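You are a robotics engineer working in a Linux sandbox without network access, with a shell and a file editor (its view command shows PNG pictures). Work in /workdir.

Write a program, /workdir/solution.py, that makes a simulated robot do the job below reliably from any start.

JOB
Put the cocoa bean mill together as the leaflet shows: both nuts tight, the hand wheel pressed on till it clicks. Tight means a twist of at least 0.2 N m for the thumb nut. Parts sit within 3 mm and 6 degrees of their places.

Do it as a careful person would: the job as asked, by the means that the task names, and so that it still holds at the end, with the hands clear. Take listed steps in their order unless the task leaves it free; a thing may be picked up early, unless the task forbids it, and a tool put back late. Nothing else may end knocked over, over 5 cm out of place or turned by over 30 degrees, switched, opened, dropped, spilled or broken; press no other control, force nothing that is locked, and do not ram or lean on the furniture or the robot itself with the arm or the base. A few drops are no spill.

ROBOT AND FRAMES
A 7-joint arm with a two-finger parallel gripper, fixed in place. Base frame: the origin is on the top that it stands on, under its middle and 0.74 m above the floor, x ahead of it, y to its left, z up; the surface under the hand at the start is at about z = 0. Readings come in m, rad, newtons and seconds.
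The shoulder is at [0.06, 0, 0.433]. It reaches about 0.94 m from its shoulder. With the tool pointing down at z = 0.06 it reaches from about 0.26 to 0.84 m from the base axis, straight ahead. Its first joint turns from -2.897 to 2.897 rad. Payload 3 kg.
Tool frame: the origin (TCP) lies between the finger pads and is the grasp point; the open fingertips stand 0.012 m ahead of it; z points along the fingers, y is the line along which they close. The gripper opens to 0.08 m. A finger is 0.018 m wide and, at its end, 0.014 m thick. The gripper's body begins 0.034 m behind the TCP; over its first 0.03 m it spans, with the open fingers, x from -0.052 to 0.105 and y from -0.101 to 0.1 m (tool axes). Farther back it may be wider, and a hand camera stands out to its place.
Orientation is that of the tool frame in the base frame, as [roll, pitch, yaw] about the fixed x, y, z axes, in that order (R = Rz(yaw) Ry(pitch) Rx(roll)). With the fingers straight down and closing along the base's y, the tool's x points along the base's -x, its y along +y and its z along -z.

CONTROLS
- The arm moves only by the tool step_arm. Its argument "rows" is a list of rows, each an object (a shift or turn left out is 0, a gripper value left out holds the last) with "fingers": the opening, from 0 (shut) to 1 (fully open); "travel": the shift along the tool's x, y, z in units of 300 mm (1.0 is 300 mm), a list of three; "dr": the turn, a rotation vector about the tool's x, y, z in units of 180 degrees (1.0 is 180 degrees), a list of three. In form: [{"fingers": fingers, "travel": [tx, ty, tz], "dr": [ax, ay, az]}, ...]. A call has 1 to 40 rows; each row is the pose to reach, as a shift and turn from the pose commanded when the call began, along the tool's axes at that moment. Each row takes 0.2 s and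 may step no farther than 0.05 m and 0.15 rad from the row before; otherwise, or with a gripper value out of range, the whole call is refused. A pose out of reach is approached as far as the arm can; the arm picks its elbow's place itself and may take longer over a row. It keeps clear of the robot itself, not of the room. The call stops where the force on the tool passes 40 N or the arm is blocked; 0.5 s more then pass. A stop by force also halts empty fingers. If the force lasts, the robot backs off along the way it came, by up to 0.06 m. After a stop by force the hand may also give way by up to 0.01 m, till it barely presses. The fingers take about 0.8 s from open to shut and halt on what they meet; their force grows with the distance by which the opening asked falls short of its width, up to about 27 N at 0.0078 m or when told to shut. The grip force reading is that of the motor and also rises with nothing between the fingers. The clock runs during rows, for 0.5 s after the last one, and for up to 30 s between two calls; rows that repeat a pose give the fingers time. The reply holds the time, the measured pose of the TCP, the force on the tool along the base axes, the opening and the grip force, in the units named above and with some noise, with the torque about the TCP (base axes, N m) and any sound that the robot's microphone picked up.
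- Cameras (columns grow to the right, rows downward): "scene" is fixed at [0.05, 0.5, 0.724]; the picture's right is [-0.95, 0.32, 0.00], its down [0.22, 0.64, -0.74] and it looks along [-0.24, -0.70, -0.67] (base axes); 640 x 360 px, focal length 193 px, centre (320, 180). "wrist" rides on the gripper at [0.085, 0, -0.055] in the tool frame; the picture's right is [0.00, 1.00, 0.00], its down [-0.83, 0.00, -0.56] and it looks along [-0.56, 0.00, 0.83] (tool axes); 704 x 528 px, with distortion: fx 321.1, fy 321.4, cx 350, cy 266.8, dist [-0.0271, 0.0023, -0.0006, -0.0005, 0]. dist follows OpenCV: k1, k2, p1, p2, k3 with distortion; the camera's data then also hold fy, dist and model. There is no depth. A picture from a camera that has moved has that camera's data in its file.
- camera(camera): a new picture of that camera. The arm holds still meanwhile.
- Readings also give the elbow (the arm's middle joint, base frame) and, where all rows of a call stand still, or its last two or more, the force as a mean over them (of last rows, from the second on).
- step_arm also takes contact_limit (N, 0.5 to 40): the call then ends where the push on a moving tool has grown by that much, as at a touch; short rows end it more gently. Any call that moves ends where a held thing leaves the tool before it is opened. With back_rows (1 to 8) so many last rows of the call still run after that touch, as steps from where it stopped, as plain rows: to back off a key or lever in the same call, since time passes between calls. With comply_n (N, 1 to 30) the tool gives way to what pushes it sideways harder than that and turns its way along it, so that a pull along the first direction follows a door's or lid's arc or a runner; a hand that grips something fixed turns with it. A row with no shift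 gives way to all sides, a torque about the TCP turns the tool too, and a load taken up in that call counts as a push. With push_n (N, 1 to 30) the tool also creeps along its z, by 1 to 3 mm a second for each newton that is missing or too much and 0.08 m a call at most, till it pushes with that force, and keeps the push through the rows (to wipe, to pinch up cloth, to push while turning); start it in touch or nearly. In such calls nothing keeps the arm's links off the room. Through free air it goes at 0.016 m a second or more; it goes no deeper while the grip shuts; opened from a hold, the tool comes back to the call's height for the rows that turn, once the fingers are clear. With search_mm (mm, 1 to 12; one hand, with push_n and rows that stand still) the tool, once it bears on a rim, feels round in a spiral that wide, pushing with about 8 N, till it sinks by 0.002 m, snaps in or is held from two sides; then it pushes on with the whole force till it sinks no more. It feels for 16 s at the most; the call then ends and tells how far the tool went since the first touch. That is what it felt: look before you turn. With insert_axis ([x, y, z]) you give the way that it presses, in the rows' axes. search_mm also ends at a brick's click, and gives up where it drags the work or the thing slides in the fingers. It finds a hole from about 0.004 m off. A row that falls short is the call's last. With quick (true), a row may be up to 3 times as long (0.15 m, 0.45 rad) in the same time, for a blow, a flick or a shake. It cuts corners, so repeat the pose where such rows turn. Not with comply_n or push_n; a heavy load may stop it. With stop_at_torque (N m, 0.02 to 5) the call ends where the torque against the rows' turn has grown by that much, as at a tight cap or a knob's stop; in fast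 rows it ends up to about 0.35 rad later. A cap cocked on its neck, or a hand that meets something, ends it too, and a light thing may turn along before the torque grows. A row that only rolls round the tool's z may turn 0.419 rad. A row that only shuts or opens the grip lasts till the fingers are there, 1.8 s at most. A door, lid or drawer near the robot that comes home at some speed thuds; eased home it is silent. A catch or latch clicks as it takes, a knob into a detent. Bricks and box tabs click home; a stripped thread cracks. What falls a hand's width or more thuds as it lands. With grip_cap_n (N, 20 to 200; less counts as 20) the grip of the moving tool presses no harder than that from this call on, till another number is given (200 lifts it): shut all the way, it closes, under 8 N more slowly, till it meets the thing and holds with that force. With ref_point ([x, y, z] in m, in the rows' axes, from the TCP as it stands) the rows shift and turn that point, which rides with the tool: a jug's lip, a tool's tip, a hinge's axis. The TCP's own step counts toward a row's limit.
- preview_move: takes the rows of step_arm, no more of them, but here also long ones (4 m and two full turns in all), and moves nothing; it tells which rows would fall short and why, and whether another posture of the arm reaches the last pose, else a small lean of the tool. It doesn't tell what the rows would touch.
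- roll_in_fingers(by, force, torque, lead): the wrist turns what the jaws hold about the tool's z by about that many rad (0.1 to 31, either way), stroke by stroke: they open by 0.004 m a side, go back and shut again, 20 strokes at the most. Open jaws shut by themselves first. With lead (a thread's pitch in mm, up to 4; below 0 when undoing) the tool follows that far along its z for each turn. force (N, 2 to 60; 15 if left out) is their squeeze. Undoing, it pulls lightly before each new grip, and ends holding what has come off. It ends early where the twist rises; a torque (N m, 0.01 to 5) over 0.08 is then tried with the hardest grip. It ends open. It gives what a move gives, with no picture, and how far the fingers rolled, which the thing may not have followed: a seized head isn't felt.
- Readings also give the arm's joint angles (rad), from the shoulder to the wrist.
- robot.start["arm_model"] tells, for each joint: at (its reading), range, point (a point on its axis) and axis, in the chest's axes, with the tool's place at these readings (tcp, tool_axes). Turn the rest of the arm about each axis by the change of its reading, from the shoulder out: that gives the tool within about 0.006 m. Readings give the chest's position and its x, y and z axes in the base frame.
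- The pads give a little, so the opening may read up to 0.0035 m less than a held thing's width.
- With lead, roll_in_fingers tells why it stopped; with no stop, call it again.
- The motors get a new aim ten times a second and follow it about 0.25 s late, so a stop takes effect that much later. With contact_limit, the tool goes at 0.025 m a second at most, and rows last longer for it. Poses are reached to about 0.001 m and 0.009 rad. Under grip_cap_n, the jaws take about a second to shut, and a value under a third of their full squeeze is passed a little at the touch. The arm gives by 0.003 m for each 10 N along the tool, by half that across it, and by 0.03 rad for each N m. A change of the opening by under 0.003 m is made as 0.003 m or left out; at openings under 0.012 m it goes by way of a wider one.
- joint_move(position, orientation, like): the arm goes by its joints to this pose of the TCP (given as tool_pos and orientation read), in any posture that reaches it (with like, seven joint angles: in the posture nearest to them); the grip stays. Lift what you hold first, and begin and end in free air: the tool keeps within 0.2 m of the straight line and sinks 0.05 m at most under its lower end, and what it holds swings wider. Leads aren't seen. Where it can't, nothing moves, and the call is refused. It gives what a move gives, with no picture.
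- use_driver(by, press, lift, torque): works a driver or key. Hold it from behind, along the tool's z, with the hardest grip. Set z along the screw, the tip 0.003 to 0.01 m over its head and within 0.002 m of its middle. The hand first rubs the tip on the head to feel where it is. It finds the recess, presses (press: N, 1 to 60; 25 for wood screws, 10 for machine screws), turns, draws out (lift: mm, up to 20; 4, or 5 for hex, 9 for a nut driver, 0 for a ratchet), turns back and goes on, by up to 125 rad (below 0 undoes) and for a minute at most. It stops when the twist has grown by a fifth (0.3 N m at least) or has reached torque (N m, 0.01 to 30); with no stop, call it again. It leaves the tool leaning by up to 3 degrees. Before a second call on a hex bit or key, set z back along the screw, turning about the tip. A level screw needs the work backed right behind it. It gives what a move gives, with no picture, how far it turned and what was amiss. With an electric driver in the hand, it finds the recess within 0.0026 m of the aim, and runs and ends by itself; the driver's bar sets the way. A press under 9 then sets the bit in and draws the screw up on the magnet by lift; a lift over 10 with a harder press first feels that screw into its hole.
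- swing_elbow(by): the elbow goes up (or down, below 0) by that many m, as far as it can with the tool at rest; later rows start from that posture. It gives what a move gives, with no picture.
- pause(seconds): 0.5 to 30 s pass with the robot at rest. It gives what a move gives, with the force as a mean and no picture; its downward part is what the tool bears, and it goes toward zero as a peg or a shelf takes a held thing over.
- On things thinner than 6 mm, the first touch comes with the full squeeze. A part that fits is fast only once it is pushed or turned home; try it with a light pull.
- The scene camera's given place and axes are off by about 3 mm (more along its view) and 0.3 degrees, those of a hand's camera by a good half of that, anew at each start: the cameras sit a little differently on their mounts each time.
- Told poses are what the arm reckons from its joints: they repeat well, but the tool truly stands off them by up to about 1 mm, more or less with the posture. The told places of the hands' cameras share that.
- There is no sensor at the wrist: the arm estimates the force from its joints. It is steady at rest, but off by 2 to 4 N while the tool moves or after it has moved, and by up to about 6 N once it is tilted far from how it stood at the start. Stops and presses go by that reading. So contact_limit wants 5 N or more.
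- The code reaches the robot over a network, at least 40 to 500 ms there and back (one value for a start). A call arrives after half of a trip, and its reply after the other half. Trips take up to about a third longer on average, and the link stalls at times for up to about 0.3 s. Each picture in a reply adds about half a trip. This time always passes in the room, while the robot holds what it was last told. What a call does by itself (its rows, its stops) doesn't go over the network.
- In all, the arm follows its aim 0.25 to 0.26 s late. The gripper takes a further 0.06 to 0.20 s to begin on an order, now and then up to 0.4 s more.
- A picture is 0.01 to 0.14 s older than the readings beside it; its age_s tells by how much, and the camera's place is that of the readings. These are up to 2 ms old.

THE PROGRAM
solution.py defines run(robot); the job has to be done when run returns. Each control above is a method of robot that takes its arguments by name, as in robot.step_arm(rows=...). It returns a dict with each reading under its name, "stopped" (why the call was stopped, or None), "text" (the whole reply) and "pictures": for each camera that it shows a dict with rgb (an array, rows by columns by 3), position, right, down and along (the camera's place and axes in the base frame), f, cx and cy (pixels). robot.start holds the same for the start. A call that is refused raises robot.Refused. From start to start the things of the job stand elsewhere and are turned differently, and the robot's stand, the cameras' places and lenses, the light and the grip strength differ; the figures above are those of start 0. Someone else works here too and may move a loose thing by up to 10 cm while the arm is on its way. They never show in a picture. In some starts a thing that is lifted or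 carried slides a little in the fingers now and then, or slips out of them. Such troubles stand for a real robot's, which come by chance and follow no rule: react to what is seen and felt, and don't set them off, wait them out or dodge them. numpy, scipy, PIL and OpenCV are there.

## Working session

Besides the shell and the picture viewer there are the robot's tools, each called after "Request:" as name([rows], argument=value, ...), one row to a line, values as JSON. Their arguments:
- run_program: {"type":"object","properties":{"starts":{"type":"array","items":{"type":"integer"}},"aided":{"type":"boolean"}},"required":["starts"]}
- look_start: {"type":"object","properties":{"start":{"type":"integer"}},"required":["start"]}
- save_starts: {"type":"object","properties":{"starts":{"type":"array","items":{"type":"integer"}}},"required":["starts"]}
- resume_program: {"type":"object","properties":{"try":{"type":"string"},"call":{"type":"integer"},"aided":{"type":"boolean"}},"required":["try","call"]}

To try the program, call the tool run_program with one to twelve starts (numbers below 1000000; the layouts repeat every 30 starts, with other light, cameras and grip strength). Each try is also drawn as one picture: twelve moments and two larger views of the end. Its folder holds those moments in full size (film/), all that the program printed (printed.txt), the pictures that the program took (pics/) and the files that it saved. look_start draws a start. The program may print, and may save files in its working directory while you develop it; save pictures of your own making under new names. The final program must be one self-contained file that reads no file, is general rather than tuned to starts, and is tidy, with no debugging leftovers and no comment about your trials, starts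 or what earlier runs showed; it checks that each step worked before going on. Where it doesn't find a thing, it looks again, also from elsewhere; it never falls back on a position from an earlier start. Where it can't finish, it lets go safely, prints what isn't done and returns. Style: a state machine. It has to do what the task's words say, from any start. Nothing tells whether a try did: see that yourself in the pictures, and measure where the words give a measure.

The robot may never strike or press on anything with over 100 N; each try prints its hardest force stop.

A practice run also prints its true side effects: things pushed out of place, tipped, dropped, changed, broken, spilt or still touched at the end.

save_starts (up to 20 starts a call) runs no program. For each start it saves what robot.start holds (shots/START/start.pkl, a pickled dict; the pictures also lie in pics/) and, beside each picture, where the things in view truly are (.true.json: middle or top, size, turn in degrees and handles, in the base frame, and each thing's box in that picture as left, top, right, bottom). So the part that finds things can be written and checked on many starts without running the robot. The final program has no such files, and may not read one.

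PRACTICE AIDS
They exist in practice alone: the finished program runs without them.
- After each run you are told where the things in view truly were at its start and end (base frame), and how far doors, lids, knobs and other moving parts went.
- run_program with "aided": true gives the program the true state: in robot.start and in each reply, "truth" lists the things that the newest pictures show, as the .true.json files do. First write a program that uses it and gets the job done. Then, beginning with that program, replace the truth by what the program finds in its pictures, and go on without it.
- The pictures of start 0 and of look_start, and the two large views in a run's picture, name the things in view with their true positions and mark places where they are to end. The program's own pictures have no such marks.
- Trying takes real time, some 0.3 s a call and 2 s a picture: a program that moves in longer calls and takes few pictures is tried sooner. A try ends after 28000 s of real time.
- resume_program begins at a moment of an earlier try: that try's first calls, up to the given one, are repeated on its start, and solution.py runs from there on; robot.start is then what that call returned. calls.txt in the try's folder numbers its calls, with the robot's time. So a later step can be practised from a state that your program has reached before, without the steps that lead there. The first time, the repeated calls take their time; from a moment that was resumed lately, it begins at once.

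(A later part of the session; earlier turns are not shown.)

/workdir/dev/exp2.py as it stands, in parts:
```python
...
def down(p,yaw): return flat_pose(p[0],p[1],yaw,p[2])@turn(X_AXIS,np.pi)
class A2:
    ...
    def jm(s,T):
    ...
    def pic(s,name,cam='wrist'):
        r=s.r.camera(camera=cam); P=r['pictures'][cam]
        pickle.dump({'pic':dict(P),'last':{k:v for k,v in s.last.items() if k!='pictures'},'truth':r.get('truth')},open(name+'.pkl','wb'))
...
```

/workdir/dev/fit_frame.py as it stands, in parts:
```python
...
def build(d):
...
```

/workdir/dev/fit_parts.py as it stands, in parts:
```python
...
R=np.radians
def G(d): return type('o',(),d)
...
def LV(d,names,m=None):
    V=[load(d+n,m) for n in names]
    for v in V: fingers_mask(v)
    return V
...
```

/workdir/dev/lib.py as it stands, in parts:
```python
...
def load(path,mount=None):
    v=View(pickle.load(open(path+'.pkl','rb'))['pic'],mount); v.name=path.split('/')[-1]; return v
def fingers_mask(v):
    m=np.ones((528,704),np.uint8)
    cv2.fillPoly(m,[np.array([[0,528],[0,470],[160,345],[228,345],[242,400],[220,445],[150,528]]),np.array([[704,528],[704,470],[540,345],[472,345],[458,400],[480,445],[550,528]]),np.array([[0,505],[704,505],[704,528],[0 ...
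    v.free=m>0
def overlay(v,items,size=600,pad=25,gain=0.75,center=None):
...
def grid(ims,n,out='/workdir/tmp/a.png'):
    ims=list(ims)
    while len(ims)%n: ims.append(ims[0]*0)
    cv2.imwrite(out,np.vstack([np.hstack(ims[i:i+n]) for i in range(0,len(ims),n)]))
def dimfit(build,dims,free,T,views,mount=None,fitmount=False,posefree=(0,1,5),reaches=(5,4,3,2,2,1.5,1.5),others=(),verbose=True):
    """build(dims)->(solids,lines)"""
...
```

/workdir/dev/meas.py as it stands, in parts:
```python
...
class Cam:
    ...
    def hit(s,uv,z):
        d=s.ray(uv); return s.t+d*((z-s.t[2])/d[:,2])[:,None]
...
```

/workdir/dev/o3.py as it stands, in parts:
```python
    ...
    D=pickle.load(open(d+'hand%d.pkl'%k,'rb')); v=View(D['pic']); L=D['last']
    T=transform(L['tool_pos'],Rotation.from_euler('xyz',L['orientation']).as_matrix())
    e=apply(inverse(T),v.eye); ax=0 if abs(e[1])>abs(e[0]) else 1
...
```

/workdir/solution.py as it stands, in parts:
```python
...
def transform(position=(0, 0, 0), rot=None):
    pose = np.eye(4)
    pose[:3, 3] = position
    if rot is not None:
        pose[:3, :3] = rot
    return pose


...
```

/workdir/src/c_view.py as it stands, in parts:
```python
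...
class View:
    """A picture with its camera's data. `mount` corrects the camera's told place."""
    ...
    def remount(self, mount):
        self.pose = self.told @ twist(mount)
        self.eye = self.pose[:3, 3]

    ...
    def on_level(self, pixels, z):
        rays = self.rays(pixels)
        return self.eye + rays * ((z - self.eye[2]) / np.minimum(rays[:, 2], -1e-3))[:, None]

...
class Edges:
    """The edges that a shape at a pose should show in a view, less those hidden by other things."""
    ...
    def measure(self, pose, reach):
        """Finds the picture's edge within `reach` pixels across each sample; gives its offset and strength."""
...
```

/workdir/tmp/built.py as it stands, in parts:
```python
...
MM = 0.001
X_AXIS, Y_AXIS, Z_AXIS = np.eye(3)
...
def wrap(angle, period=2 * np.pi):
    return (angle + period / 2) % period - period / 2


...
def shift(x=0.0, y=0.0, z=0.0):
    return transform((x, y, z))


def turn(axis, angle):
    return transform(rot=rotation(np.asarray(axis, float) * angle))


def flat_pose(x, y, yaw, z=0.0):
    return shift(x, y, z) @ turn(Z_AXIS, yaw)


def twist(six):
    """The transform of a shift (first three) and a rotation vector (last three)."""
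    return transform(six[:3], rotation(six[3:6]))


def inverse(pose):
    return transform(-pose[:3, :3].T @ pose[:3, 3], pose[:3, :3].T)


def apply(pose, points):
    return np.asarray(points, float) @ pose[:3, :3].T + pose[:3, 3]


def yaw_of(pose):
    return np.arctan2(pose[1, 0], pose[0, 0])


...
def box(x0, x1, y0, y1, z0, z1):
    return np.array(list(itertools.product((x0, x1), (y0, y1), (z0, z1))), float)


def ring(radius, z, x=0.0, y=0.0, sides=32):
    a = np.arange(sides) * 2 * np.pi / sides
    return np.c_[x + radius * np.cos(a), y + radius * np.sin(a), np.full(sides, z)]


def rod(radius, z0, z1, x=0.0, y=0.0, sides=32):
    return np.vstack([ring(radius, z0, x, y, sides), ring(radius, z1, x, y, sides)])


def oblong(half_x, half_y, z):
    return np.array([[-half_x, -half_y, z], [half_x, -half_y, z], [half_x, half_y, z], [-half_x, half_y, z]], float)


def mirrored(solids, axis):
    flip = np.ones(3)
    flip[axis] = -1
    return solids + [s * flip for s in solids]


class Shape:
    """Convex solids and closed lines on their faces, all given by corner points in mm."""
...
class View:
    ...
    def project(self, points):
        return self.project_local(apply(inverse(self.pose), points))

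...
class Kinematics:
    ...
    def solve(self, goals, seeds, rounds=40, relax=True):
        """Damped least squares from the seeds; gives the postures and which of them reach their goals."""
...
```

View /workdir/tmp/a.png

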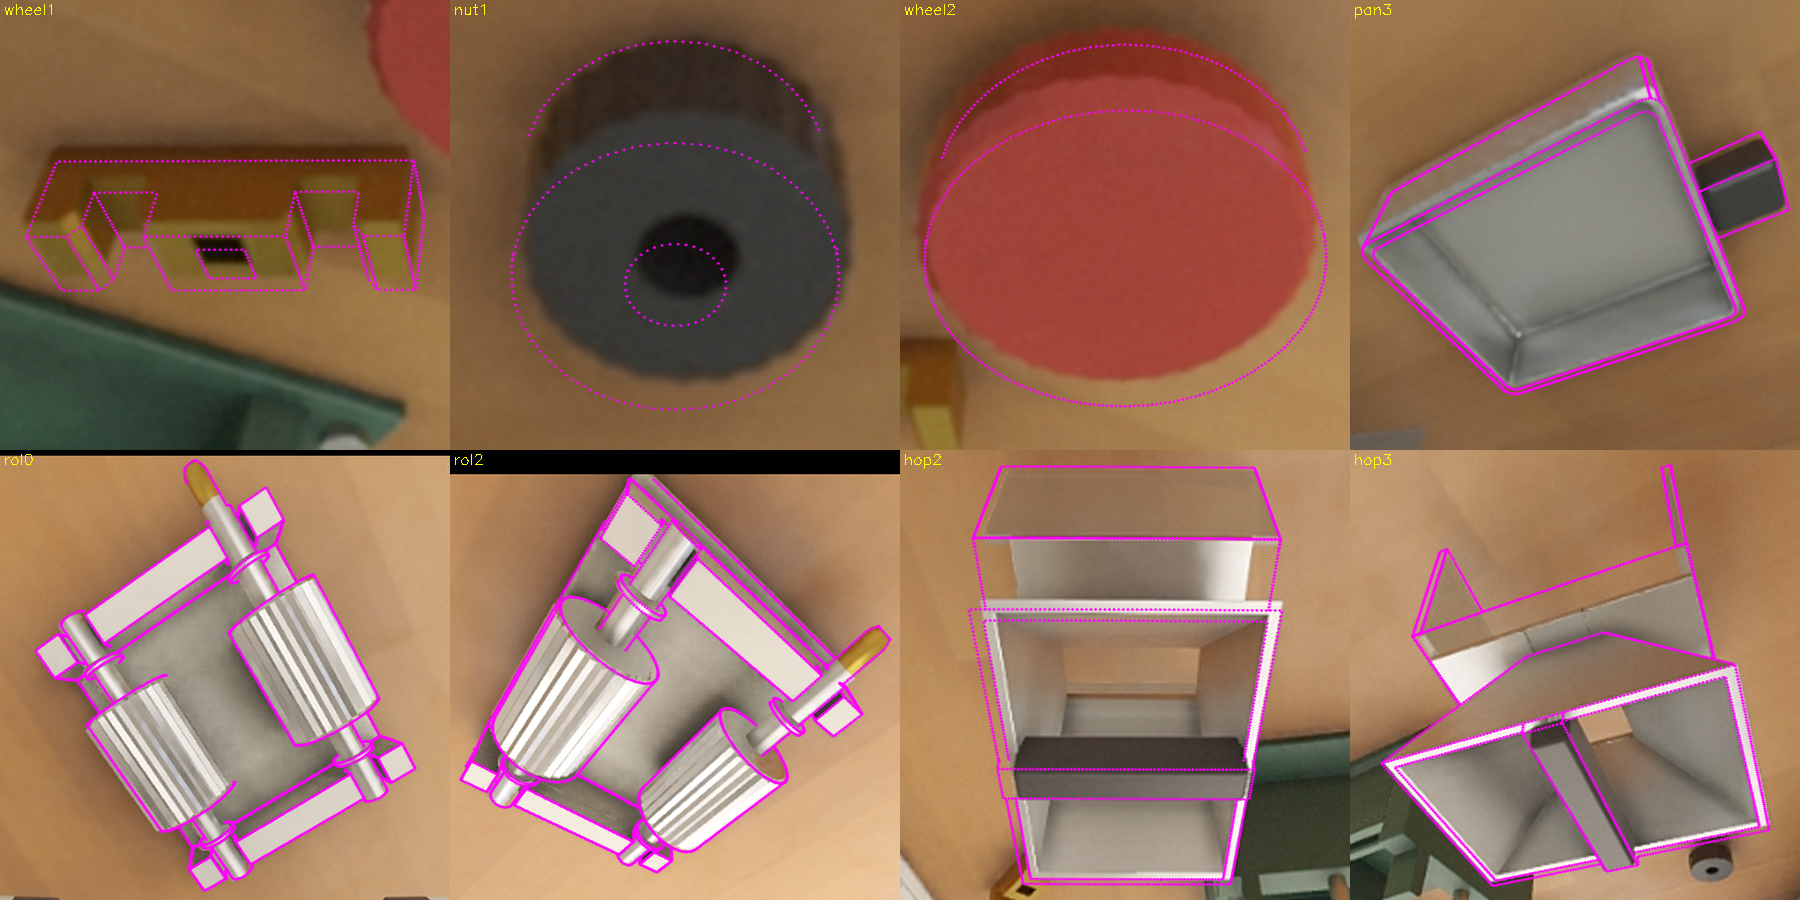

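```bash
cd /workdir; cat > dev/fit_parts2.py <<'E'
from fit_parts import *
ims=[]
def go(build,dims,fixed,T,V,m,show,fm=False,first=(8,6,5,4)):
    dims,T,m=dimfit(build,dims,[],T,V,m,reaches=first,verbose=False,fitmount=fm)
    dims,T,m=dimfit(build,dims,[k for k in dims if k not in fixed],T,V,m,reaches=(3,3,2,2,1.5,1.5),fitmount=fm)
    sh=Shape(*build(dims)); ims.extend(overlay(V[k],[(sh,T)],size=450,pad=8) for k in show); return m
d='runs/007_start9/'
m9=go(block,dict(x=8,y=33,f=8,a=12.5,h=18,b=23.5,c=26,e=15,q=4.5),['e','x','y','h'],flat_pose(0.378,0.238,R(169)),LV(d,['blk0','blk1','blk2','wheel0','wheel1','wheel2']),None,[4],True)
go(bar,dict(x=8,y=33,h=12,r=4.6),[],flat_pose(0.55,0.04,R(-45)),LV(d,['bar0','bar1']),m9,[])
go(nut,dict(R=13.5,h=15,r=4),[],flat_pose(0.369,0.021,0),LV(d,['nut0','nut1','pan0','pan1']),m9,[1])
go(wheel,dict(R=29,z=17,h=29,r=11),['r'],flat_pose(0.336,0.313,0),LV(d,['wheel0','wheel1','wheel2','blk0','blk1']),m9,[2])
go(pan,dict(x=41,y=48,r=5,h=30,x0=41,y0=48,k=9,ky=69,k0=8,k1=25,t=2.5),[],flat_pose(0.393,-0.092,R(132))@shift(0,0.011,0),LV(d,['pan%d'%k for k in range(5)]),m9,[3])
def hopper(d):
    g=G(d); so=mirrored([box(-g.x,g.x,g.y0,g.y1,0,g.z1)],1)+[box(-g.dx,g.dx,-g.y1,g.y1,g.z1-2,g.z1),np.vstack([oblong(g.bx,g.by,g.z1),oblong(g.tx,g.ty,g.tz)]),box(-g.hx,g.hx,-g.hy,g.hy,g.h0,g.hz)]
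    return so,[oblong(g.ix,g.iy,g.tz)]
d='runs/008_start10/'; m=np.r_[np.array([1.3817,1.2517,1.4348])*MM,R([-0.1264,-0.2509,0.1205])]
go(hopper,dict(x=42,y0=42.5,y1=45,dx=34,z1=58,bx=26,by=13,tx=34.5,ty=51,tz=100,hx=34,hy=5.6,hz=108,h0=98,ix=32,iy=48),[],flat_pose(0.316,-0.167,R(127)),LV(d,['hop%d'%k for k in range(5)]),m,[1,2,3,4])
grid(ims,4)
E
python3 dev/fit_parts2.py
```

```text
inl 0.71 rms 0.19 pose [0.3771 0.2384 0.    ] [  0.       0.     169.0185] mount [ 0.035   1.7197 -1.7852] [-0.0233  0.0835 -0.0995] {'f': 7.53, 'a': 11.88, 'b': 24.5, 'c': 26.1, 'q': 4.35}
inl 0.87 rms 0.14 pose [0.5497 0.0399 0.    ] [  0.       0.     -44.4255] mount [ 0.035   1.7197 -1.7852] [-0.0233  0.0835 -0.0995] {'x': 8.06, 'y': 32.88, 'h': 11.6, 'r': 4.76}
inl 0.79 rms 0.19 pose [0.3685 0.0209 0.    ] [0.     0.     0.4342] mount [ 0.035   1.7197 -1.7852] [-0.0233  0.0835 -0.0995] {'R': 13.3, 'h': 14.89, 'r': 4.14}
inl 0.73 rms 0.22 pose [0.3351 0.313  0.    ] [0.     0.     0.4684] mount [ 0.035   1.7197 -1.7852] [-0.0233  0.0835 -0.0995] {'R': 28.69, 'z': 16.12, 'h': 27.05}
inl 0.61 rms 0.21 pose [ 0.385  -0.0992  0.    ] [  0.       0.     131.6805] mount [ 0.035   1.7197 -1.7852] [-0.0233  0.0835 -0.0995] {'x': 41.14, 'y': 47.7, 'r': 3.63, 'h': 29.63, 'x0': 40.82, 'y0': 47.68, 'k': 8.5, 'ky': 69.4, 'k0': 7.35, 'k1': 26.31, 't': 2.33}
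inl 0.74 rms 0.19 pose [ 0.316  -0.1666  0.    ] [  0.       0.     126.3561] mount [1.3817 1.2517 1.4348] [-0.1264 -0.2509  0.1205] {'x': 41.44, 'y0': 42.15, 'y1': 45.04, 'dx': 32.79, 'z1': 55.0, 'bx': 25.03, 'by': 12.26, 'tx': 33.8, 'ty': 51.23, 'tz': 100.16, 'hx': 32.27, 'hy': 5.7, 'hz': 106.51, 'h0': 98.0, 'ix': 30.91, 'iy': 47.81}
```

View /workdir/tmp/a.png

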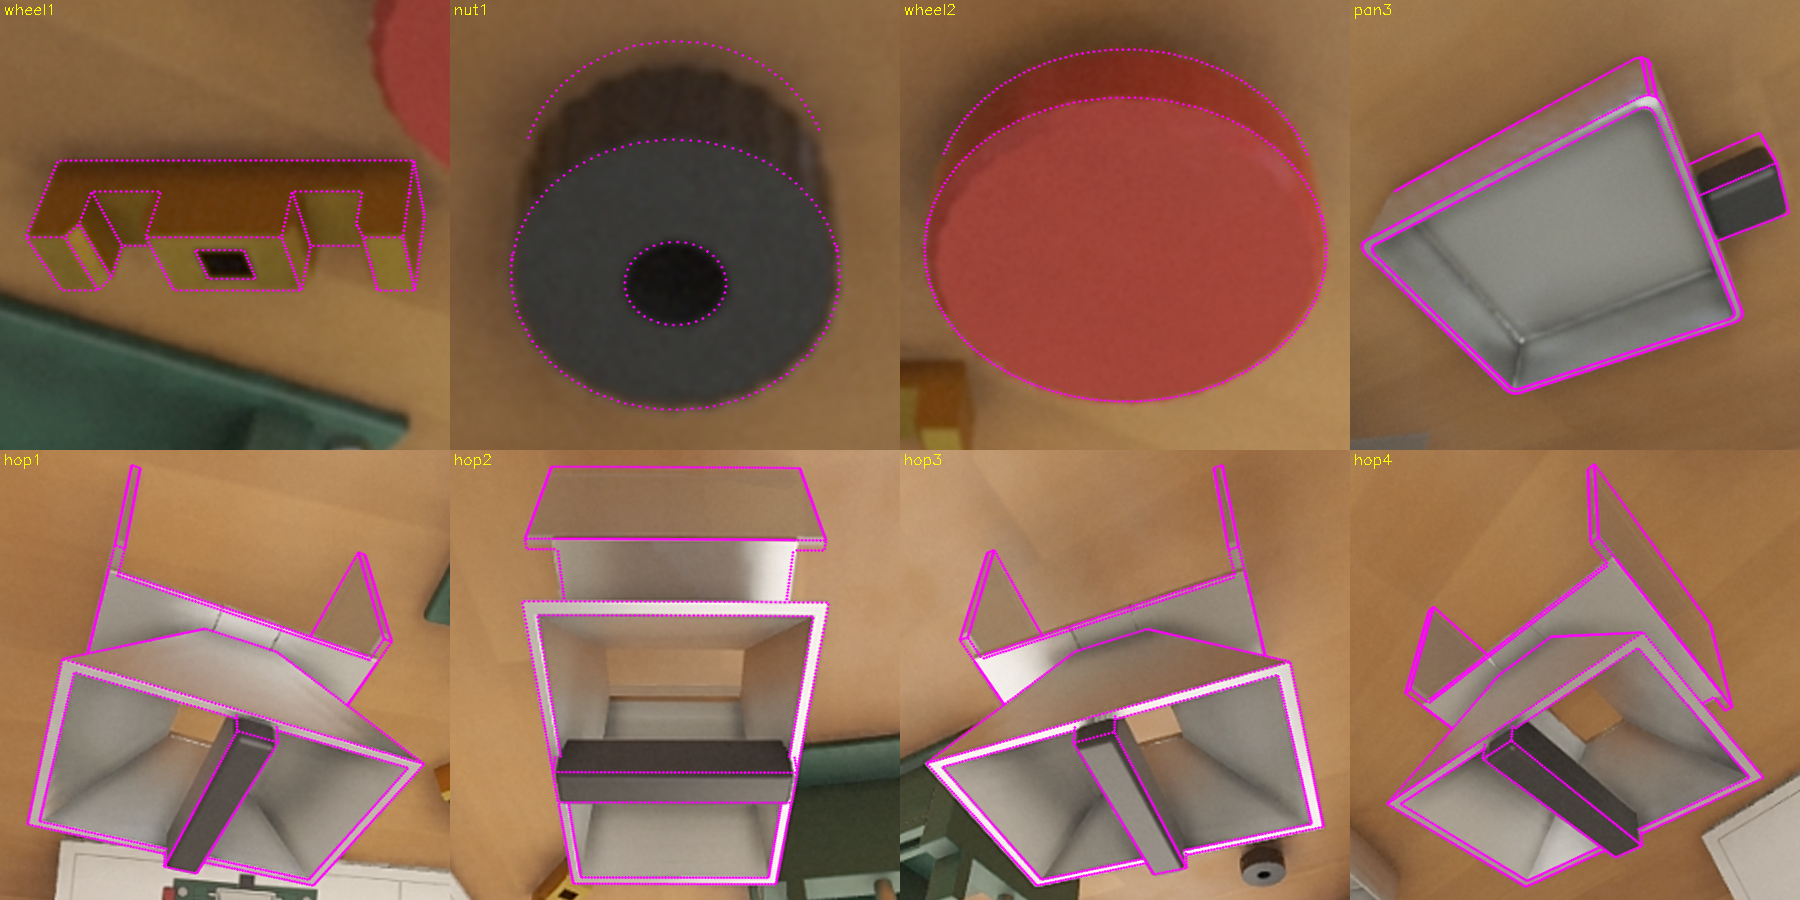

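```bash
cd /workdir; cat >> src/c_view.py <<'E'
class Fit:
    """A shape's pose as fitted to pictures, and the share of its edges that the pictures bear out."""

    def __init__(self, pose, score, mount=None):
        self.pose, self.score, self.mount = pose, score, mount


FLAT = (0.02, 0.02, 0, 0, 0, 0.3)
MOUNT_SPREAD = np.array([1.5 * MM] * 3 + [0.003] * 3)


def fit_shape(shape, pose, views, spread=FLAT, reaches=(5, 3, 2, 1.5), others=(), mount=None):
    """Moves a shape onto its edges in the views.

    `spread` tells how far the pose may be off along and about its own axes (0 holds that axis).
    Given a `mount`, the camera's place on the hand is fitted as well.
    """
    spread = np.r_[spread, np.zeros(6) if mount is None else MOUNT_SPREAD]
    free = np.flatnonzero(spread)
    state = np.r_[np.zeros(6), np.zeros(6) if mount is None else mount]

    def misses(x):
        cameras = [e.view.pose if mount is None else e.view.told @ twist(x[6:]) for e in edges]
        return np.concatenate([e.misses(inverse(c) @ pose @ twist(x)) for e, c in zip(edges, cameras)])

    for reach in reaches:
        edges = [e for e in (Edges(shape, pose @ twist(state), v, others) for v in views) if len(e.points) > 5]
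        if not edges:
            return Fit(pose, 0.0, mount)
        for e in edges:
            e.measure(pose @ twist(state), reach)
        strength = np.concatenate([e.strength for e in edges])
        miss = misses(state)
        jac = np.stack([(misses(state + 1e-5 * np.eye(12)[i]) - miss) / 1e-5 for i in free], 1)
        step, prior = np.zeros(len(free)), 2.0 / spread[free] ** 2
        for scale in (1.0, 0.6, 0.4, 0.3, 0.3, 0.3):
            weight = strength / (1 + ((miss + jac @ step) / (scale * reach + 0.15)) ** 2) ** 2
            step = -np.linalg.solve(jac.T @ (jac * weight[:, None]) + np.diag(prior),
                                    jac.T @ (weight * miss) + prior * state[free])
        state[free] += step
        if mount is not None:
            for view in views:
                view.remount(state[6:])
    score = np.mean(strength * (np.abs(miss + jac @ step) < 0.7))
    return Fit(pose @ twist(state), score, None if mount is None else state[6:])


E
cat > src/d_parts.py <<'E'
# --------------------------------------------------------------------------
# The mill, in mm. Its own axes: x toward the hand wheel, y to the back, z up
# --------------------------------------------------------------------------

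STUD_X, STUD_TOP = 51.0, 110.0
WALL_TOP = 61.8
ROLLER_Y, ROLLER_Z = 18.3, 74.8


def lying(points):
    """Lays a solid that was built along z along x."""
    return points[:, [2, 0, 1]]


def rounded(half_x, half_y, radius, z):
    a = np.radians([0, 30, 60, 90])
    arc = np.c_[half_x - radius + radius * np.cos(a), half_y - radius + radius * np.sin(a), np.full(4, z)]
    return np.vstack([arc, (arc * (-1, 1, 1))[::-1], arc * (-1, -1, 1), (arc * (1, -1, 1))[::-1]])


def roller_solids(driven):
    solids = [rod(18, -24.8, 24.8), rod(5, -60, 60, sides=20)] + mirrored([rod(8, 39.2, 41, sides=20)], 2)
    if driven:
        solids.append(np.vstack([rod(4, 60, 75, sides=20), ring(2.8, 78, sides=20)]))
    return [lying(s) for s in solids]


FRAME = Shape(
    [box(-81.8, 81.8, -56, 56, 0, 5.6), box(-43.2, 43.2, 49.8, 52, 5.6, 40)]
    + mirrored([box(43.2, 58.8, -51.7, 51.7, 5.6, WALL_TOP),
                np.vstack([rod(3.9, WALL_TOP, STUD_TOP - 1.5, STUD_X, 0, 16), ring(3, STUD_TOP, STUD_X, 0, 16)])]
               + mirrored([box(43.2, 58.8, 33.8, 41, WALL_TOP, 85.8), rod(5.8, 5.6, 10.8, 71.2, 44.1, 12)], 1), 0)
    + mirrored([box(-43.2, 43.2, 36.1, 40.4, 40, 50), box(-43.2, 43.2, 46.9, 52, 40, 50),
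                box(-43.2, 43.2, 36.1, 52, 40, 44)], 1))
BLOCK = Shape(
    [box(-8, 8, -33, 33, 0, 7.8), box(-8, 8, -12, 12, 7.8, 18)]
    + mirrored([np.vstack([box(-8, 8, 24.4, 33, 7.8, 15), box(-8, 8, 26.1, 33, 15, 18)[1::2]])], 1),
    [oblong(4.4, 4.4, 18)])
BAR = Shape([box(-8, 8, -33, 33, 0, 12)], [ring(4.75, 12, sides=20), ring(4.75, 0, sides=20)])
NUT = Shape([rod(13.3, 3, 15), rod(7, 0, 3, sides=20)], [ring(4.1, 15, sides=20), ring(4.1, 0, sides=20)])
DRIVE_ROLLER = Shape(roller_solids(True))
IDLE_ROLLER = Shape(roller_solids(False))
WHEEL = Shape([rod(28.7, 16, 27.2, sides=48), rod(11, 0, 16)])
HOPPER = Shape(
    mirrored([box(-41.7, 41.7, 42.3, 45, 0, 55.3)], 1)
    + [box(-33, 33, -45, 45, 53.3, 55.3), np.vstack([oblong(25, 12.3, 55.3), oblong(34, 51.3, 100.5)]),
       box(-32.4, 32.4, -5.8, 5.8, 99, 107.2)],
    [oblong(31, 48, 100.5)])
PAN = Shape([np.vstack([rounded(41.2, 47.8, 3.7, 0), rounded(41.2, 47.8, 3.7, 29.8)]),
             box(-8.6, 8.6, -69.5, -47, 8, 26.3)], [rounded(38.8, 45.4, 2.7, 29.8)])
REST = Shape(
    [box(-61.8, 61.8, -50, 50, 0, 6)]
    + mirrored([box(46, 58, -27, 27, 6, 30), box(46, 58, -50, 50, 6, 22)]
               + mirrored([box(46, 58, 39, 50, 6, 30)], 1), 0))


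E
cat > src/e_find.py <<'E'
# --------------------------------------------------------------------------
# Finding things
# --------------------------------------------------------------------------

def greenness(view):
    red, green, blue = np.moveaxis(view.tone + 8, 2, 0)
    return np.minimum(np.log(green / red), np.log(green / blue) + 0.2)


def find_frame(view):
    """The mill's green frame, up to half a turn, or None. The drawings on the leaflet are too small for it."""
    green = cv2.morphologyEx(((greenness(view) > 0.13) & view.free).astype(np.uint8), cv2.MORPH_OPEN, np.ones((3, 3)))
    count, labels, stats, _ = cv2.connectedComponentsWithStats(green)
    best = None
    for label in 1 + np.argsort(-stats[1:, cv2.CC_STAT_AREA])[:3]:
        if stats[label, cv2.CC_STAT_AREA] < 500:
            break
        spots = view.on_level(np.argwhere(labels == label)[::5, ::-1], 0.033)
        middle = (spots.mean(0) + (spots.min(0) + spots.max(0)) / 2) / 2
        if np.linalg.norm(middle[:2]) > 1.0:
            continue
        guesses = [flat_pose(middle[0], middle[1], yaw) for yaw in np.arange(12) * np.pi / 12]
        fits = [fit_shape(FRAME, guess, [view], reaches=(12, 8, 5, 3)) for guess in guesses]
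        fit = fit_shape(FRAME, max(fits, key=lambda f: f.score).pose, [view], reaches=(5, 3, 2, 1.5))
        if fit.score > 0.3 and (best is None or fit.score > best.score):
            best = fit
    return best


E
cat > dev/lay2.py <<'E'
from lib import *
out={}
import time
for s in range(30):
    d=pickle.load(open(f'shots/{s}/start.pkl','rb')); v=View(d['pictures']['wrist']); fingers_mask(v)
    t0=time.time(); f=find_frame(v); dt=time.time()-t0
    th=json.load(open(f'shots/{s}/pics/000_scene.true.json'))['things']
    if f is None: print(s,'none'); continue
    T=f.pose; lf=[t for t in th if t['name']=='leaflet']; rl=[t for t in th if t['name']=='bean hopper'][0]
    if apply(inverse(T),rl['centre'])[0]<0: T=T@turn(Z_AXIS,np.pi)
    a=fit_shape(FRAME,T,[v],reaches=(2,1.5)).score; b=fit_shape(FRAME,T@turn(Z_AXIS,np.pi),[v],reaches=(2,1.5)).score
    out[s]=T; Ti=inverse(T)
    print(s,'%.2f %.2f %.1fs'%(a,b,dt),'frame',T[:2,3].round(3),round(np.degrees(yaw_of(T))),'base in frame',Ti[:2,3].round(2),[(apply(Ti,t['centre'])[:2].round(3).tolist(),round(np.degrees(wrap(np.radians(t['yaw'])-yaw_of(T))))) for t in lf])
pickle.dump(out,open('tmp/frames.pk','wb'))
E
python3 dev/lay2.py
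```

```text
0 0.35 0.34 1.1s frame [ 0.489 -0.121] -46 base in frame [-0.43 -0.26] [([-0.107, 0.305], 6)]
1 0.62 0.57 0.5s frame [0.466 0.284] 45 base in frame [-0.53  0.13] [([0.002, 0.318], -4)]
2 none
3 0.56 0.56 0.7s frame [0.478 0.271] 0 base in frame [-0.48 -0.27] [([0.022, 0.312], -3)]
4 0.70 0.69 0.4s frame [0.266 0.37 ] -90 base in frame [ 0.37 -0.27] []
5 0.58 0.58 0.6s frame [0.267 0.471] -90 base in frame [ 0.47 -0.27] []
6 0.64 0.65 0.9s frame [0.48  0.267] 0 base in frame [-0.48 -0.27] [([-0.012, 0.292], 0)]
7 0.67 0.62 0.4s frame [0.479 0.269] 0 base in frame [-0.48 -0.27] [([0.024, 0.314], 1)]
8 0.53 0.52 0.5s frame [0.43  0.265] 0 base in frame [-0.43 -0.27] []
9 0.47 0.47 0.5s frame [0.448 0.144] -135 base in frame [ 0.42 -0.21] []
10 none
11 0.67 0.67 0.5s frame [0.468 0.28 ] 45 base in frame [-0.53  0.13] []
12 0.59 0.59 0.9s frame [0.469 0.279] 45 base in frame [-0.53  0.13] [([-0.048, 0.33], -3)]
13 0.50 0.45 0.6s frame [0.267 0.37 ] -90 base in frame [ 0.37 -0.27] [([-0.045, 0.307], 2)]
14 none
15 0.62 0.64 0.4s frame [0.265 0.469] -90 base in frame [ 0.47 -0.26] []
16 0.58 0.57 0.5s frame [0.532 0.267] 0 base in frame [-0.53 -0.27] []
17 0.59 0.56 0.5s frame [0.526 0.168] 0 base in frame [-0.53 -0.17] []
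18 0.44 0.44 0.5s frame [ 0.529 -0.036] 0 base in frame [-0.53  0.03] []
19 0.62 0.61 0.4s frame [ 0.493 -0.19 ] -45 base in frame [-0.48 -0.22] []
20 none
21 0.56 0.52 0.5s frame [0.479 0.265] 0 base in frame [-0.48 -0.27] []
22 0.63 0.64 0.5s frame [ 0.267 -0.429] -90 base in frame [-0.43 -0.27] []
23 none
24 0.31 0.31 0.5s frame [ 0.528 -0.155] -49 base in frame [-0.47 -0.29] [([-0.095, 0.313], 0)]
25 0.44 0.44 0.5s frame [0.431 0.167] 0 base in frame [-0.43 -0.17] []
26 0.60 0.58 0.6s frame [ 0.525 -0.22 ] -45 base in frame [-0.53 -0.22] []
27 0.47 0.46 0.6s frame [0.451 0.073] -135 base in frame [ 0.37 -0.27] []
28 0.29 0.31 0.8s frame [ 0.986 -0.052] -83 base in frame [-0.17 -0.97] []
29 0.73 0.73 0.4s frame [ 0.264 -0.48 ] -90 base in frame [-0.48 -0.26] []
```

```bash
cd /workdir; cat > dev/lay3.py <<'E'
from lib import *
F=pickle.load(open('tmp/frames.pk','rb')); D={}
for s,T in F.items():
    if s in (0,24,28): continue
    th=json.load(open(f'shots/{s}/pics/000_scene.true.json'))['things']; d=pickle.load(open(f'shots/{s}/start.pkl','rb'))
    for t in th+[dict(name='tool',centre=d['tool_pos'],yaw=0)]: D.setdefault(t['name'],[]).append(np.r_[apply(inverse(T),t['centre'])[:2],np.degrees(wrap(np.radians(t['yaw'])-yaw_of(T)))])
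for k,v in D.items(): v=np.array(v); print(k,v.min(0).round(2),v.max(0).round(2))
# room in the frame's axes
ims=[]
for s in (8,7,4,6):
    d=pickle.load(open(f'shots/{s}/start.pkl','rb')); v=View(d['pictures']['scene' if s!=4 else 'wrist'])
    a=np.arange(-0.9,0.9,0.002); b=np.arange(0.6,-0.6,-0.002); A,B=np.meshgrid(a,b); uv=v.project(apply(F[s],np.stack([A,B,A*0],-1))).astype(np.float32)
    im=cv2.remap(v.rgb[...,::-1].copy(),uv[...,0],uv[...,1],cv2.INTER_LINEAR)
    for g in range(-8,9,2): i=int((g*0.1+0.9)/0.002); cv2.line(im,(i,0),(i,600),(200,200,0),1); cv2.putText(im,str(g),(i,10),0,0.35,(0,0,255))
    for g in range(-4,5,2): i=int((0.6-g*0.1)/0.002); cv2.line(im,(0,i),(900,i),(200,200,0),1); cv2.putText(im,str(g),(0,i),0,0.35,(0,0,255))
    ims.append(cv2.resize(im,None,fx=0.8,fy=0.8,interpolation=cv2.INTER_AREA))
grid(ims,2)
from meas import Cam,tri
c=Cam('runs/008_start10/stand0'); s=704/600
for z in (0.09,0.1): print(z,c.hit([[(1390-1200)*s,(887-600)*s],[(1577-1200)*s,(918-600)*s],[(1383-1200)*s,(995-600)*s],[(1400-1200)*s,(992-600)*s]],z))
E
python3 dev/lay3.py
```

```text
brass bearing block [  -0.46   -0.24 -175.16] [  0.17   0.19 176.16]
clamp bar [  -0.26   -0.24 -178.51] [  0.19   0.19 175.16]
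drive roller [  -0.37   -0.18 -126.01] [ -0.21   0.06 -66.05]
idle roller [  -0.37   -0.11 -126.01] [ -0.21   0.13 -66.05]
bean hopper [   0.07   -0.24 -179.51] [  0.47   0.19 163.04]
nib pan [  -0.09   -0.22 -149.01] [  0.35   0.18 143.16]
thumb nut [  -0.18   -0.26 -172.51] [  0.38   0.19 156.2 ]
hand wheel [  -0.04   -0.23 -174.93] [  0.36   0.1  174.95]
leaflet [-0.05  0.29 -3.85] [0.02 0.33 2.16]
tool [ -0.28  -0.33 -45.16] [  0.06   0.17 135.16]
roller rest [ -0.34  -0.14 -36.01] [-0.24  0.09 15.07]
0.09 [[ 0.1677  0.2114  0.09  ]
 [ 0.171  -0.1168  0.09  ]
 [-0.2192  0.2177  0.09  ]
 [-0.1922  0.1783  0.09  ]]
0.1 [[ 0.1793  0.2085  0.1   ]
 [ 0.1825 -0.1092  0.1   ]
 [-0.1953  0.2147  0.1   ]
 [-0.1691  0.1765  0.1   ]]
```

View /workdir/tmp/a.png

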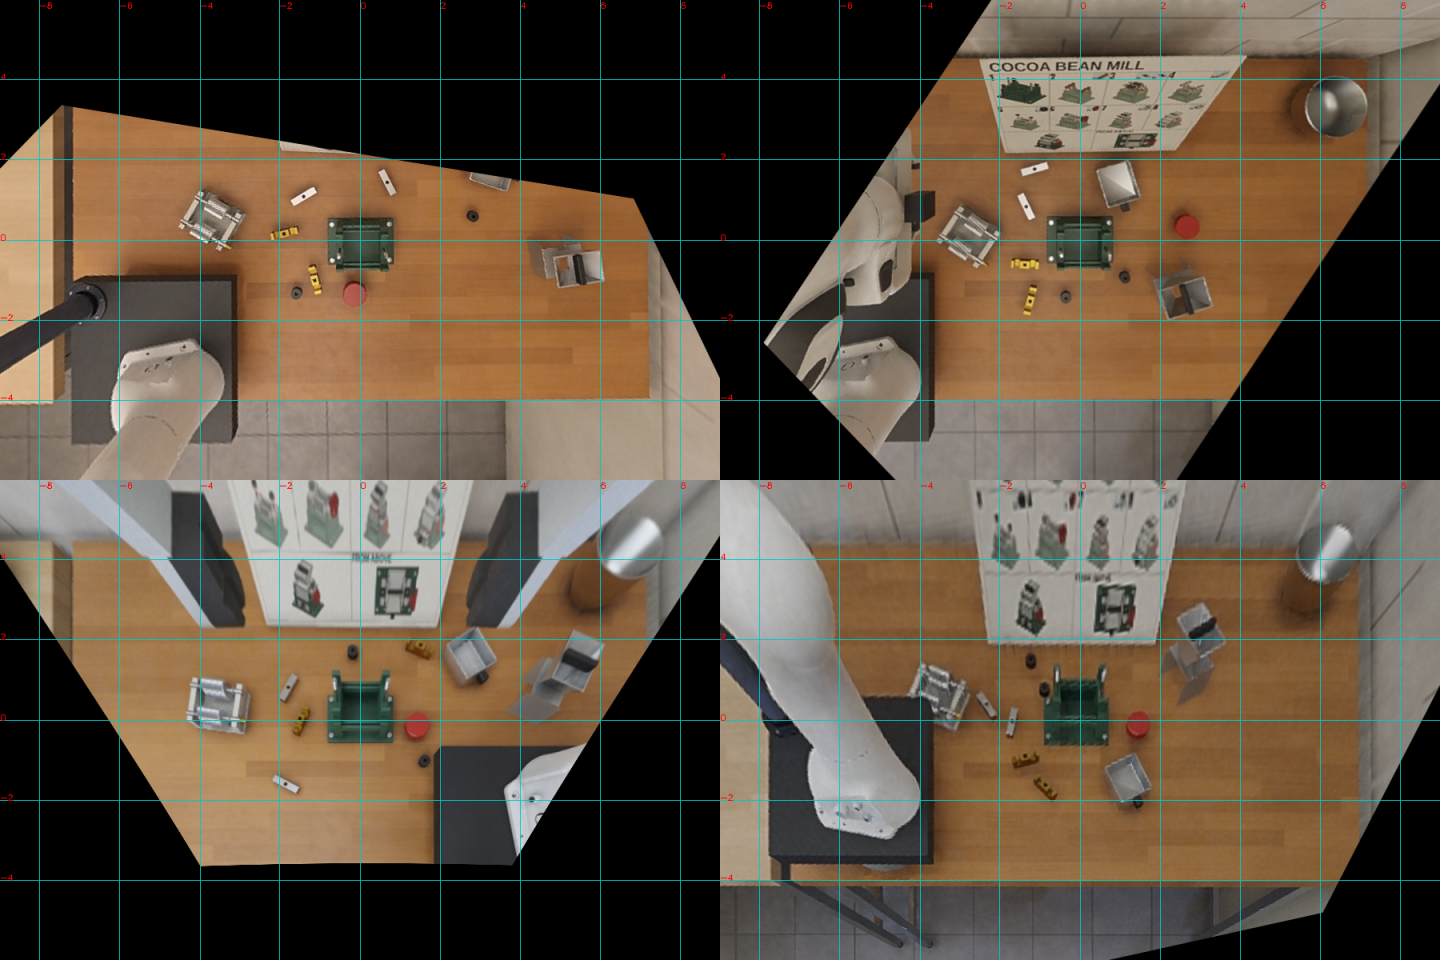

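```bash
cd /workdir; cat src/*.py dev/exp2.py > solution.py; cat >> solution.py <<'E'
def run(robot):
    A=A2(robot)
    S=robot.start['pictures']['scene']
    al,ri,dn=(np.array(S[k]) for k in('along','right','down'))
    c=np.array(S['position'])+0.3*al+0.06*dn
    base=transform(c,np.c_[ri,-al,dn]); u,_,vt=np.linalg.svd(base[:3,:3]); base[:3,:3]=u@vt; print(np.linalg.det(base[:3,:3]))
    for k,dy in enumerate((0,np.pi/2,-np.pi/2)):
        if A.jm(base@turn(Z_AXIS,dy)): A.pic('hand%d'%k,'scene')
    A.jm(down([0.5,0.1,0.3],np.pi))
    def show(tag,r): print(tag,r['clock'],np.round((np.array(r['tool_pos'])-[0.5,0.1,0.3])*1000,1),r['orientation'],r['wrist_force'],r['grip_width'],r['grip_force'])
    show('jm',A.last); show('pause',robot.pause(seconds=1)); show('pause',robot.pause(seconds=1))
    for d in ([0,0,30],[0.5,0,0],[0.5,0,0],[-0.5,0,0],[-0.5,0,0],[0,0.3,0],[0,0.3,0],[0,-0.3,0],[0,-0.3,0],[0,0,-30],[0,0,30],[0,0,-30]):
        r=robot.step_arm(rows=[{'travel':(np.array(d)/300).tolist()}]); show(str(d),r); 
        if d[2]: show('   pause',robot.pause(seconds=0.5))
    for f in (1,0.5,0.25,0):
        A.last=robot.step_arm(rows=[{'fingers':f}]); show('f',A.last); A.pic('fing%d'%(f*100))
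E
```

```text
(no output)
```

Request:
run_program(starts=[10], aided=true)

```text
start 10: the program ran to its end; ended at 38 s after 33 calls; force stops 0; side effects: none; picture: runs/009_start10/film.png
truly, at the start (base frame, m): brass bearing block middle [0.337, 0.21, 0.009], turned 167.0 degrees; clamp bar middle [0.374, 0.114, 0.006], turned -57.0 degrees; brass bearing block middle [0.489, -0.112, 0.009], turned 91.0 degrees; clamp bar middle [0.468, 0.121, 0.006], turned -23.0 degrees; drive roller middle [0.637, 0.204, 0.027], turned 139.0 degrees; idle roller middle [0.692, 0.168, 0.027], turned 139.0 degrees; bean hopper middle [0.316, -0.167, 0.054], turned 127.0 degrees; nib pan middle [0.116, -0.345, 0.015], turned -75.0 degrees; thumb nut middle [0.042, -0.246, 0.008], turned 73.0 degrees; thumb nut middle [0.195, -0.028, 0.008], turned -47.0 degrees; hand wheel middle [0.286, 0.115, 0.015], turned 127.0 degrees; roller rest middle [0.667, 0.19, 0.015], turned -131.0 degrees
truly, at the end (base frame, m): brass bearing block middle [0.337, 0.21, 0.009], turned 167.0 degrees; clamp bar middle [0.374, 0.114, 0.006], turned -57.0 degrees; brass bearing block middle [0.489, -0.112, 0.009], turned 91.0 degrees; clamp bar middle [0.468, 0.121, 0.006], turned -23.0 degrees; drive roller middle [0.637, 0.204, 0.027], turned 139.0 degrees; idle roller middle [0.692, 0.168, 0.027], turned 139.0 degrees; bean hopper middle [0.316, -0.167, 0.054], turned 127.0 degrees; nib pan middle [0.116, -0.345, 0.015], turned -75.0 degrees; thumb nut middle [0.042, -0.246, 0.008], turned 73.0 degrees; thumb nut middle [0.195, -0.028, 0.008], turned -47.0 degrees; hand wheel middle [0.286, 0.115, 0.015], turned 127.0 degrees; roller rest middle [0.667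, 0.19, 0.015], turned -131.0 degrees; leaflet middle [0.602, -0.229, 0.133], turned -131.0 degrees
0.9999999999999986
jm dq 3.31 t 5.2 qerr 0.037 perr [-0.1  0.1 -0.3] None [-1.  -0.6  0.   2.8 -1.3  0.7 -2.8]
jm dq 1.57 t 3.0 qerr 0.017 perr [ 0.2  0.3 -0.2] None [-1.  -0.6  0.   2.8 -1.3  0.7 -1.3]
jm dq 3.13 t 5.2 qerr 0.011 perr [0.3 0.2 0.1] None [-1.1 -0.6  0.1  2.8 -1.3  0.6  1.9]
jm dq 1.64 t 3.1 qerr 0.074 perr [-0.3  0.9  0.2] None [ 0.2 -0.1  0.   2.5  0.   0.7  0.2]
jm 16.5 [-0.3  0.9  0.2] [3.14, 0.002, -3.141] [-0.8, 2.8, 0.5] 0.08 0.2
pause 18.1 [0.  0.3 0.5] [3.14, 0.002, 3.14] [-0.8, 2.8, 0.6] 0.08 0.1
pause 19.7 [0.  0.3 0.5] [3.14, 0.002, 3.14] [-0.8, 2.9, 0.6] 0.08 0.1
[0, 0, 30] 20.5 [ -0.5  -0.4 -30. ] [3.14, 0.002, 3.14] [-0.3, 2.9, 0.0] 0.08 0.0
   pause 21.6 [ -0.6  -0.4 -29.8] [3.14, 0.002, 3.14] [-0.3, 2.9, -0.1] 0.08 0.0
[0.5, 0, 0] 22.4 [ -0.6  -0.4 -29.8] [3.14, 0.002, 3.14] [-0.3, 2.9, -0.1] 0.08 0.0
[0.5, 0, 0] 23.2 [ -0.6  -0.4 -29.8] [3.14, 0.002, 3.14] [-0.3, 3.0, -0.2] 0.08 0.0
[-0.5, 0, 0] 24.0 [ -0.6  -0.4 -29.8] [3.14, 0.002, 3.14] [-0.3, 3.0, -0.2] 0.08 0.1
[-0.5, 0, 0] 24.8 [ -0.6  -0.4 -29.8] [3.14, 0.002, 3.14] [-0.4, 2.9, -0.2] 0.08 0.1
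[0, 0.3, 0] 25.6 [ -0.6  -0.5 -29.8] [3.14, 0.002, 3.14] [-0.3, 2.9, -0.2] 0.08 0.0
[0, 0.3, 0] 26.4 [ -0.3   0.8 -30. ] [3.14, 0.002, 3.14] [-0.1, 3.2, 0.0] 0.08 0.1
[0, -0.3, 0] 27.2 [ -0.3   0.7 -30. ] [3.14, 0.002, 3.14] [0.0, 3.2, 0.0] 0.08 0.0
[0, -0.3, 0] 28.0 [ -0.7  -0.1 -30.1] [3.14, 0.002, 3.14] [-0.1, 3.0, 0.2] 0.08 0.1
[0, 0, -30] 28.8 [-0.1  0.1  0. ] [3.14, 0.002, 3.14] [-0.9, 1.9, -1.6] 0.08 0.0
   pause 29.8 [ 0.1  0.1 -0.4] [3.14, 0.002, 3.14] [-0.8, 1.8, -1.2] 0.08 0.1
[0, 0, 30] 30.6 [  0.   -0.3 -29.8] [3.14, 0.002, 3.14] [-1.7, 4.4, 0.9] 0.08 0.1
   pause 31.7 [ -0.2  -0.3 -29.9] [3.14, 0.002, 3.14] [-1.9, 4.3, 0.6] 0.08 0.2
[0, 0, -30] 32.5 [-0.1 -0.3  0.2] [3.14, 0.003, 3.14] [-0.5, 2.1, 1.4] 0.08 0.1
   pause 33.6 [-0.1 -0.4 -0.2] [3.14, 0.002, 3.14] [-0.6, 2.2, 1.4] 0.08 0.1
f 34.4 [ 0.  -0.4 -0.2] [3.14, 0.002, 3.14] [-0.5, 2.2, 1.5] 0.08 0.0
f 35.7 [ 0.  -0.4 -0.2] [3.14, 0.002, 3.14] [-0.5, 2.2, 1.5] 0.04 0.1
f 36.8 [-0.1 -0.4 -0.3] [3.14, 0.002, 3.14] [-0.5, 2.2, 1.5] 0.02 0.1
f 38.1 [-0.1 -0.4 -0.3] [3.14, 0.002, 3.14] [-0.4, 2.2, 1.5] 0.0 27.2
```

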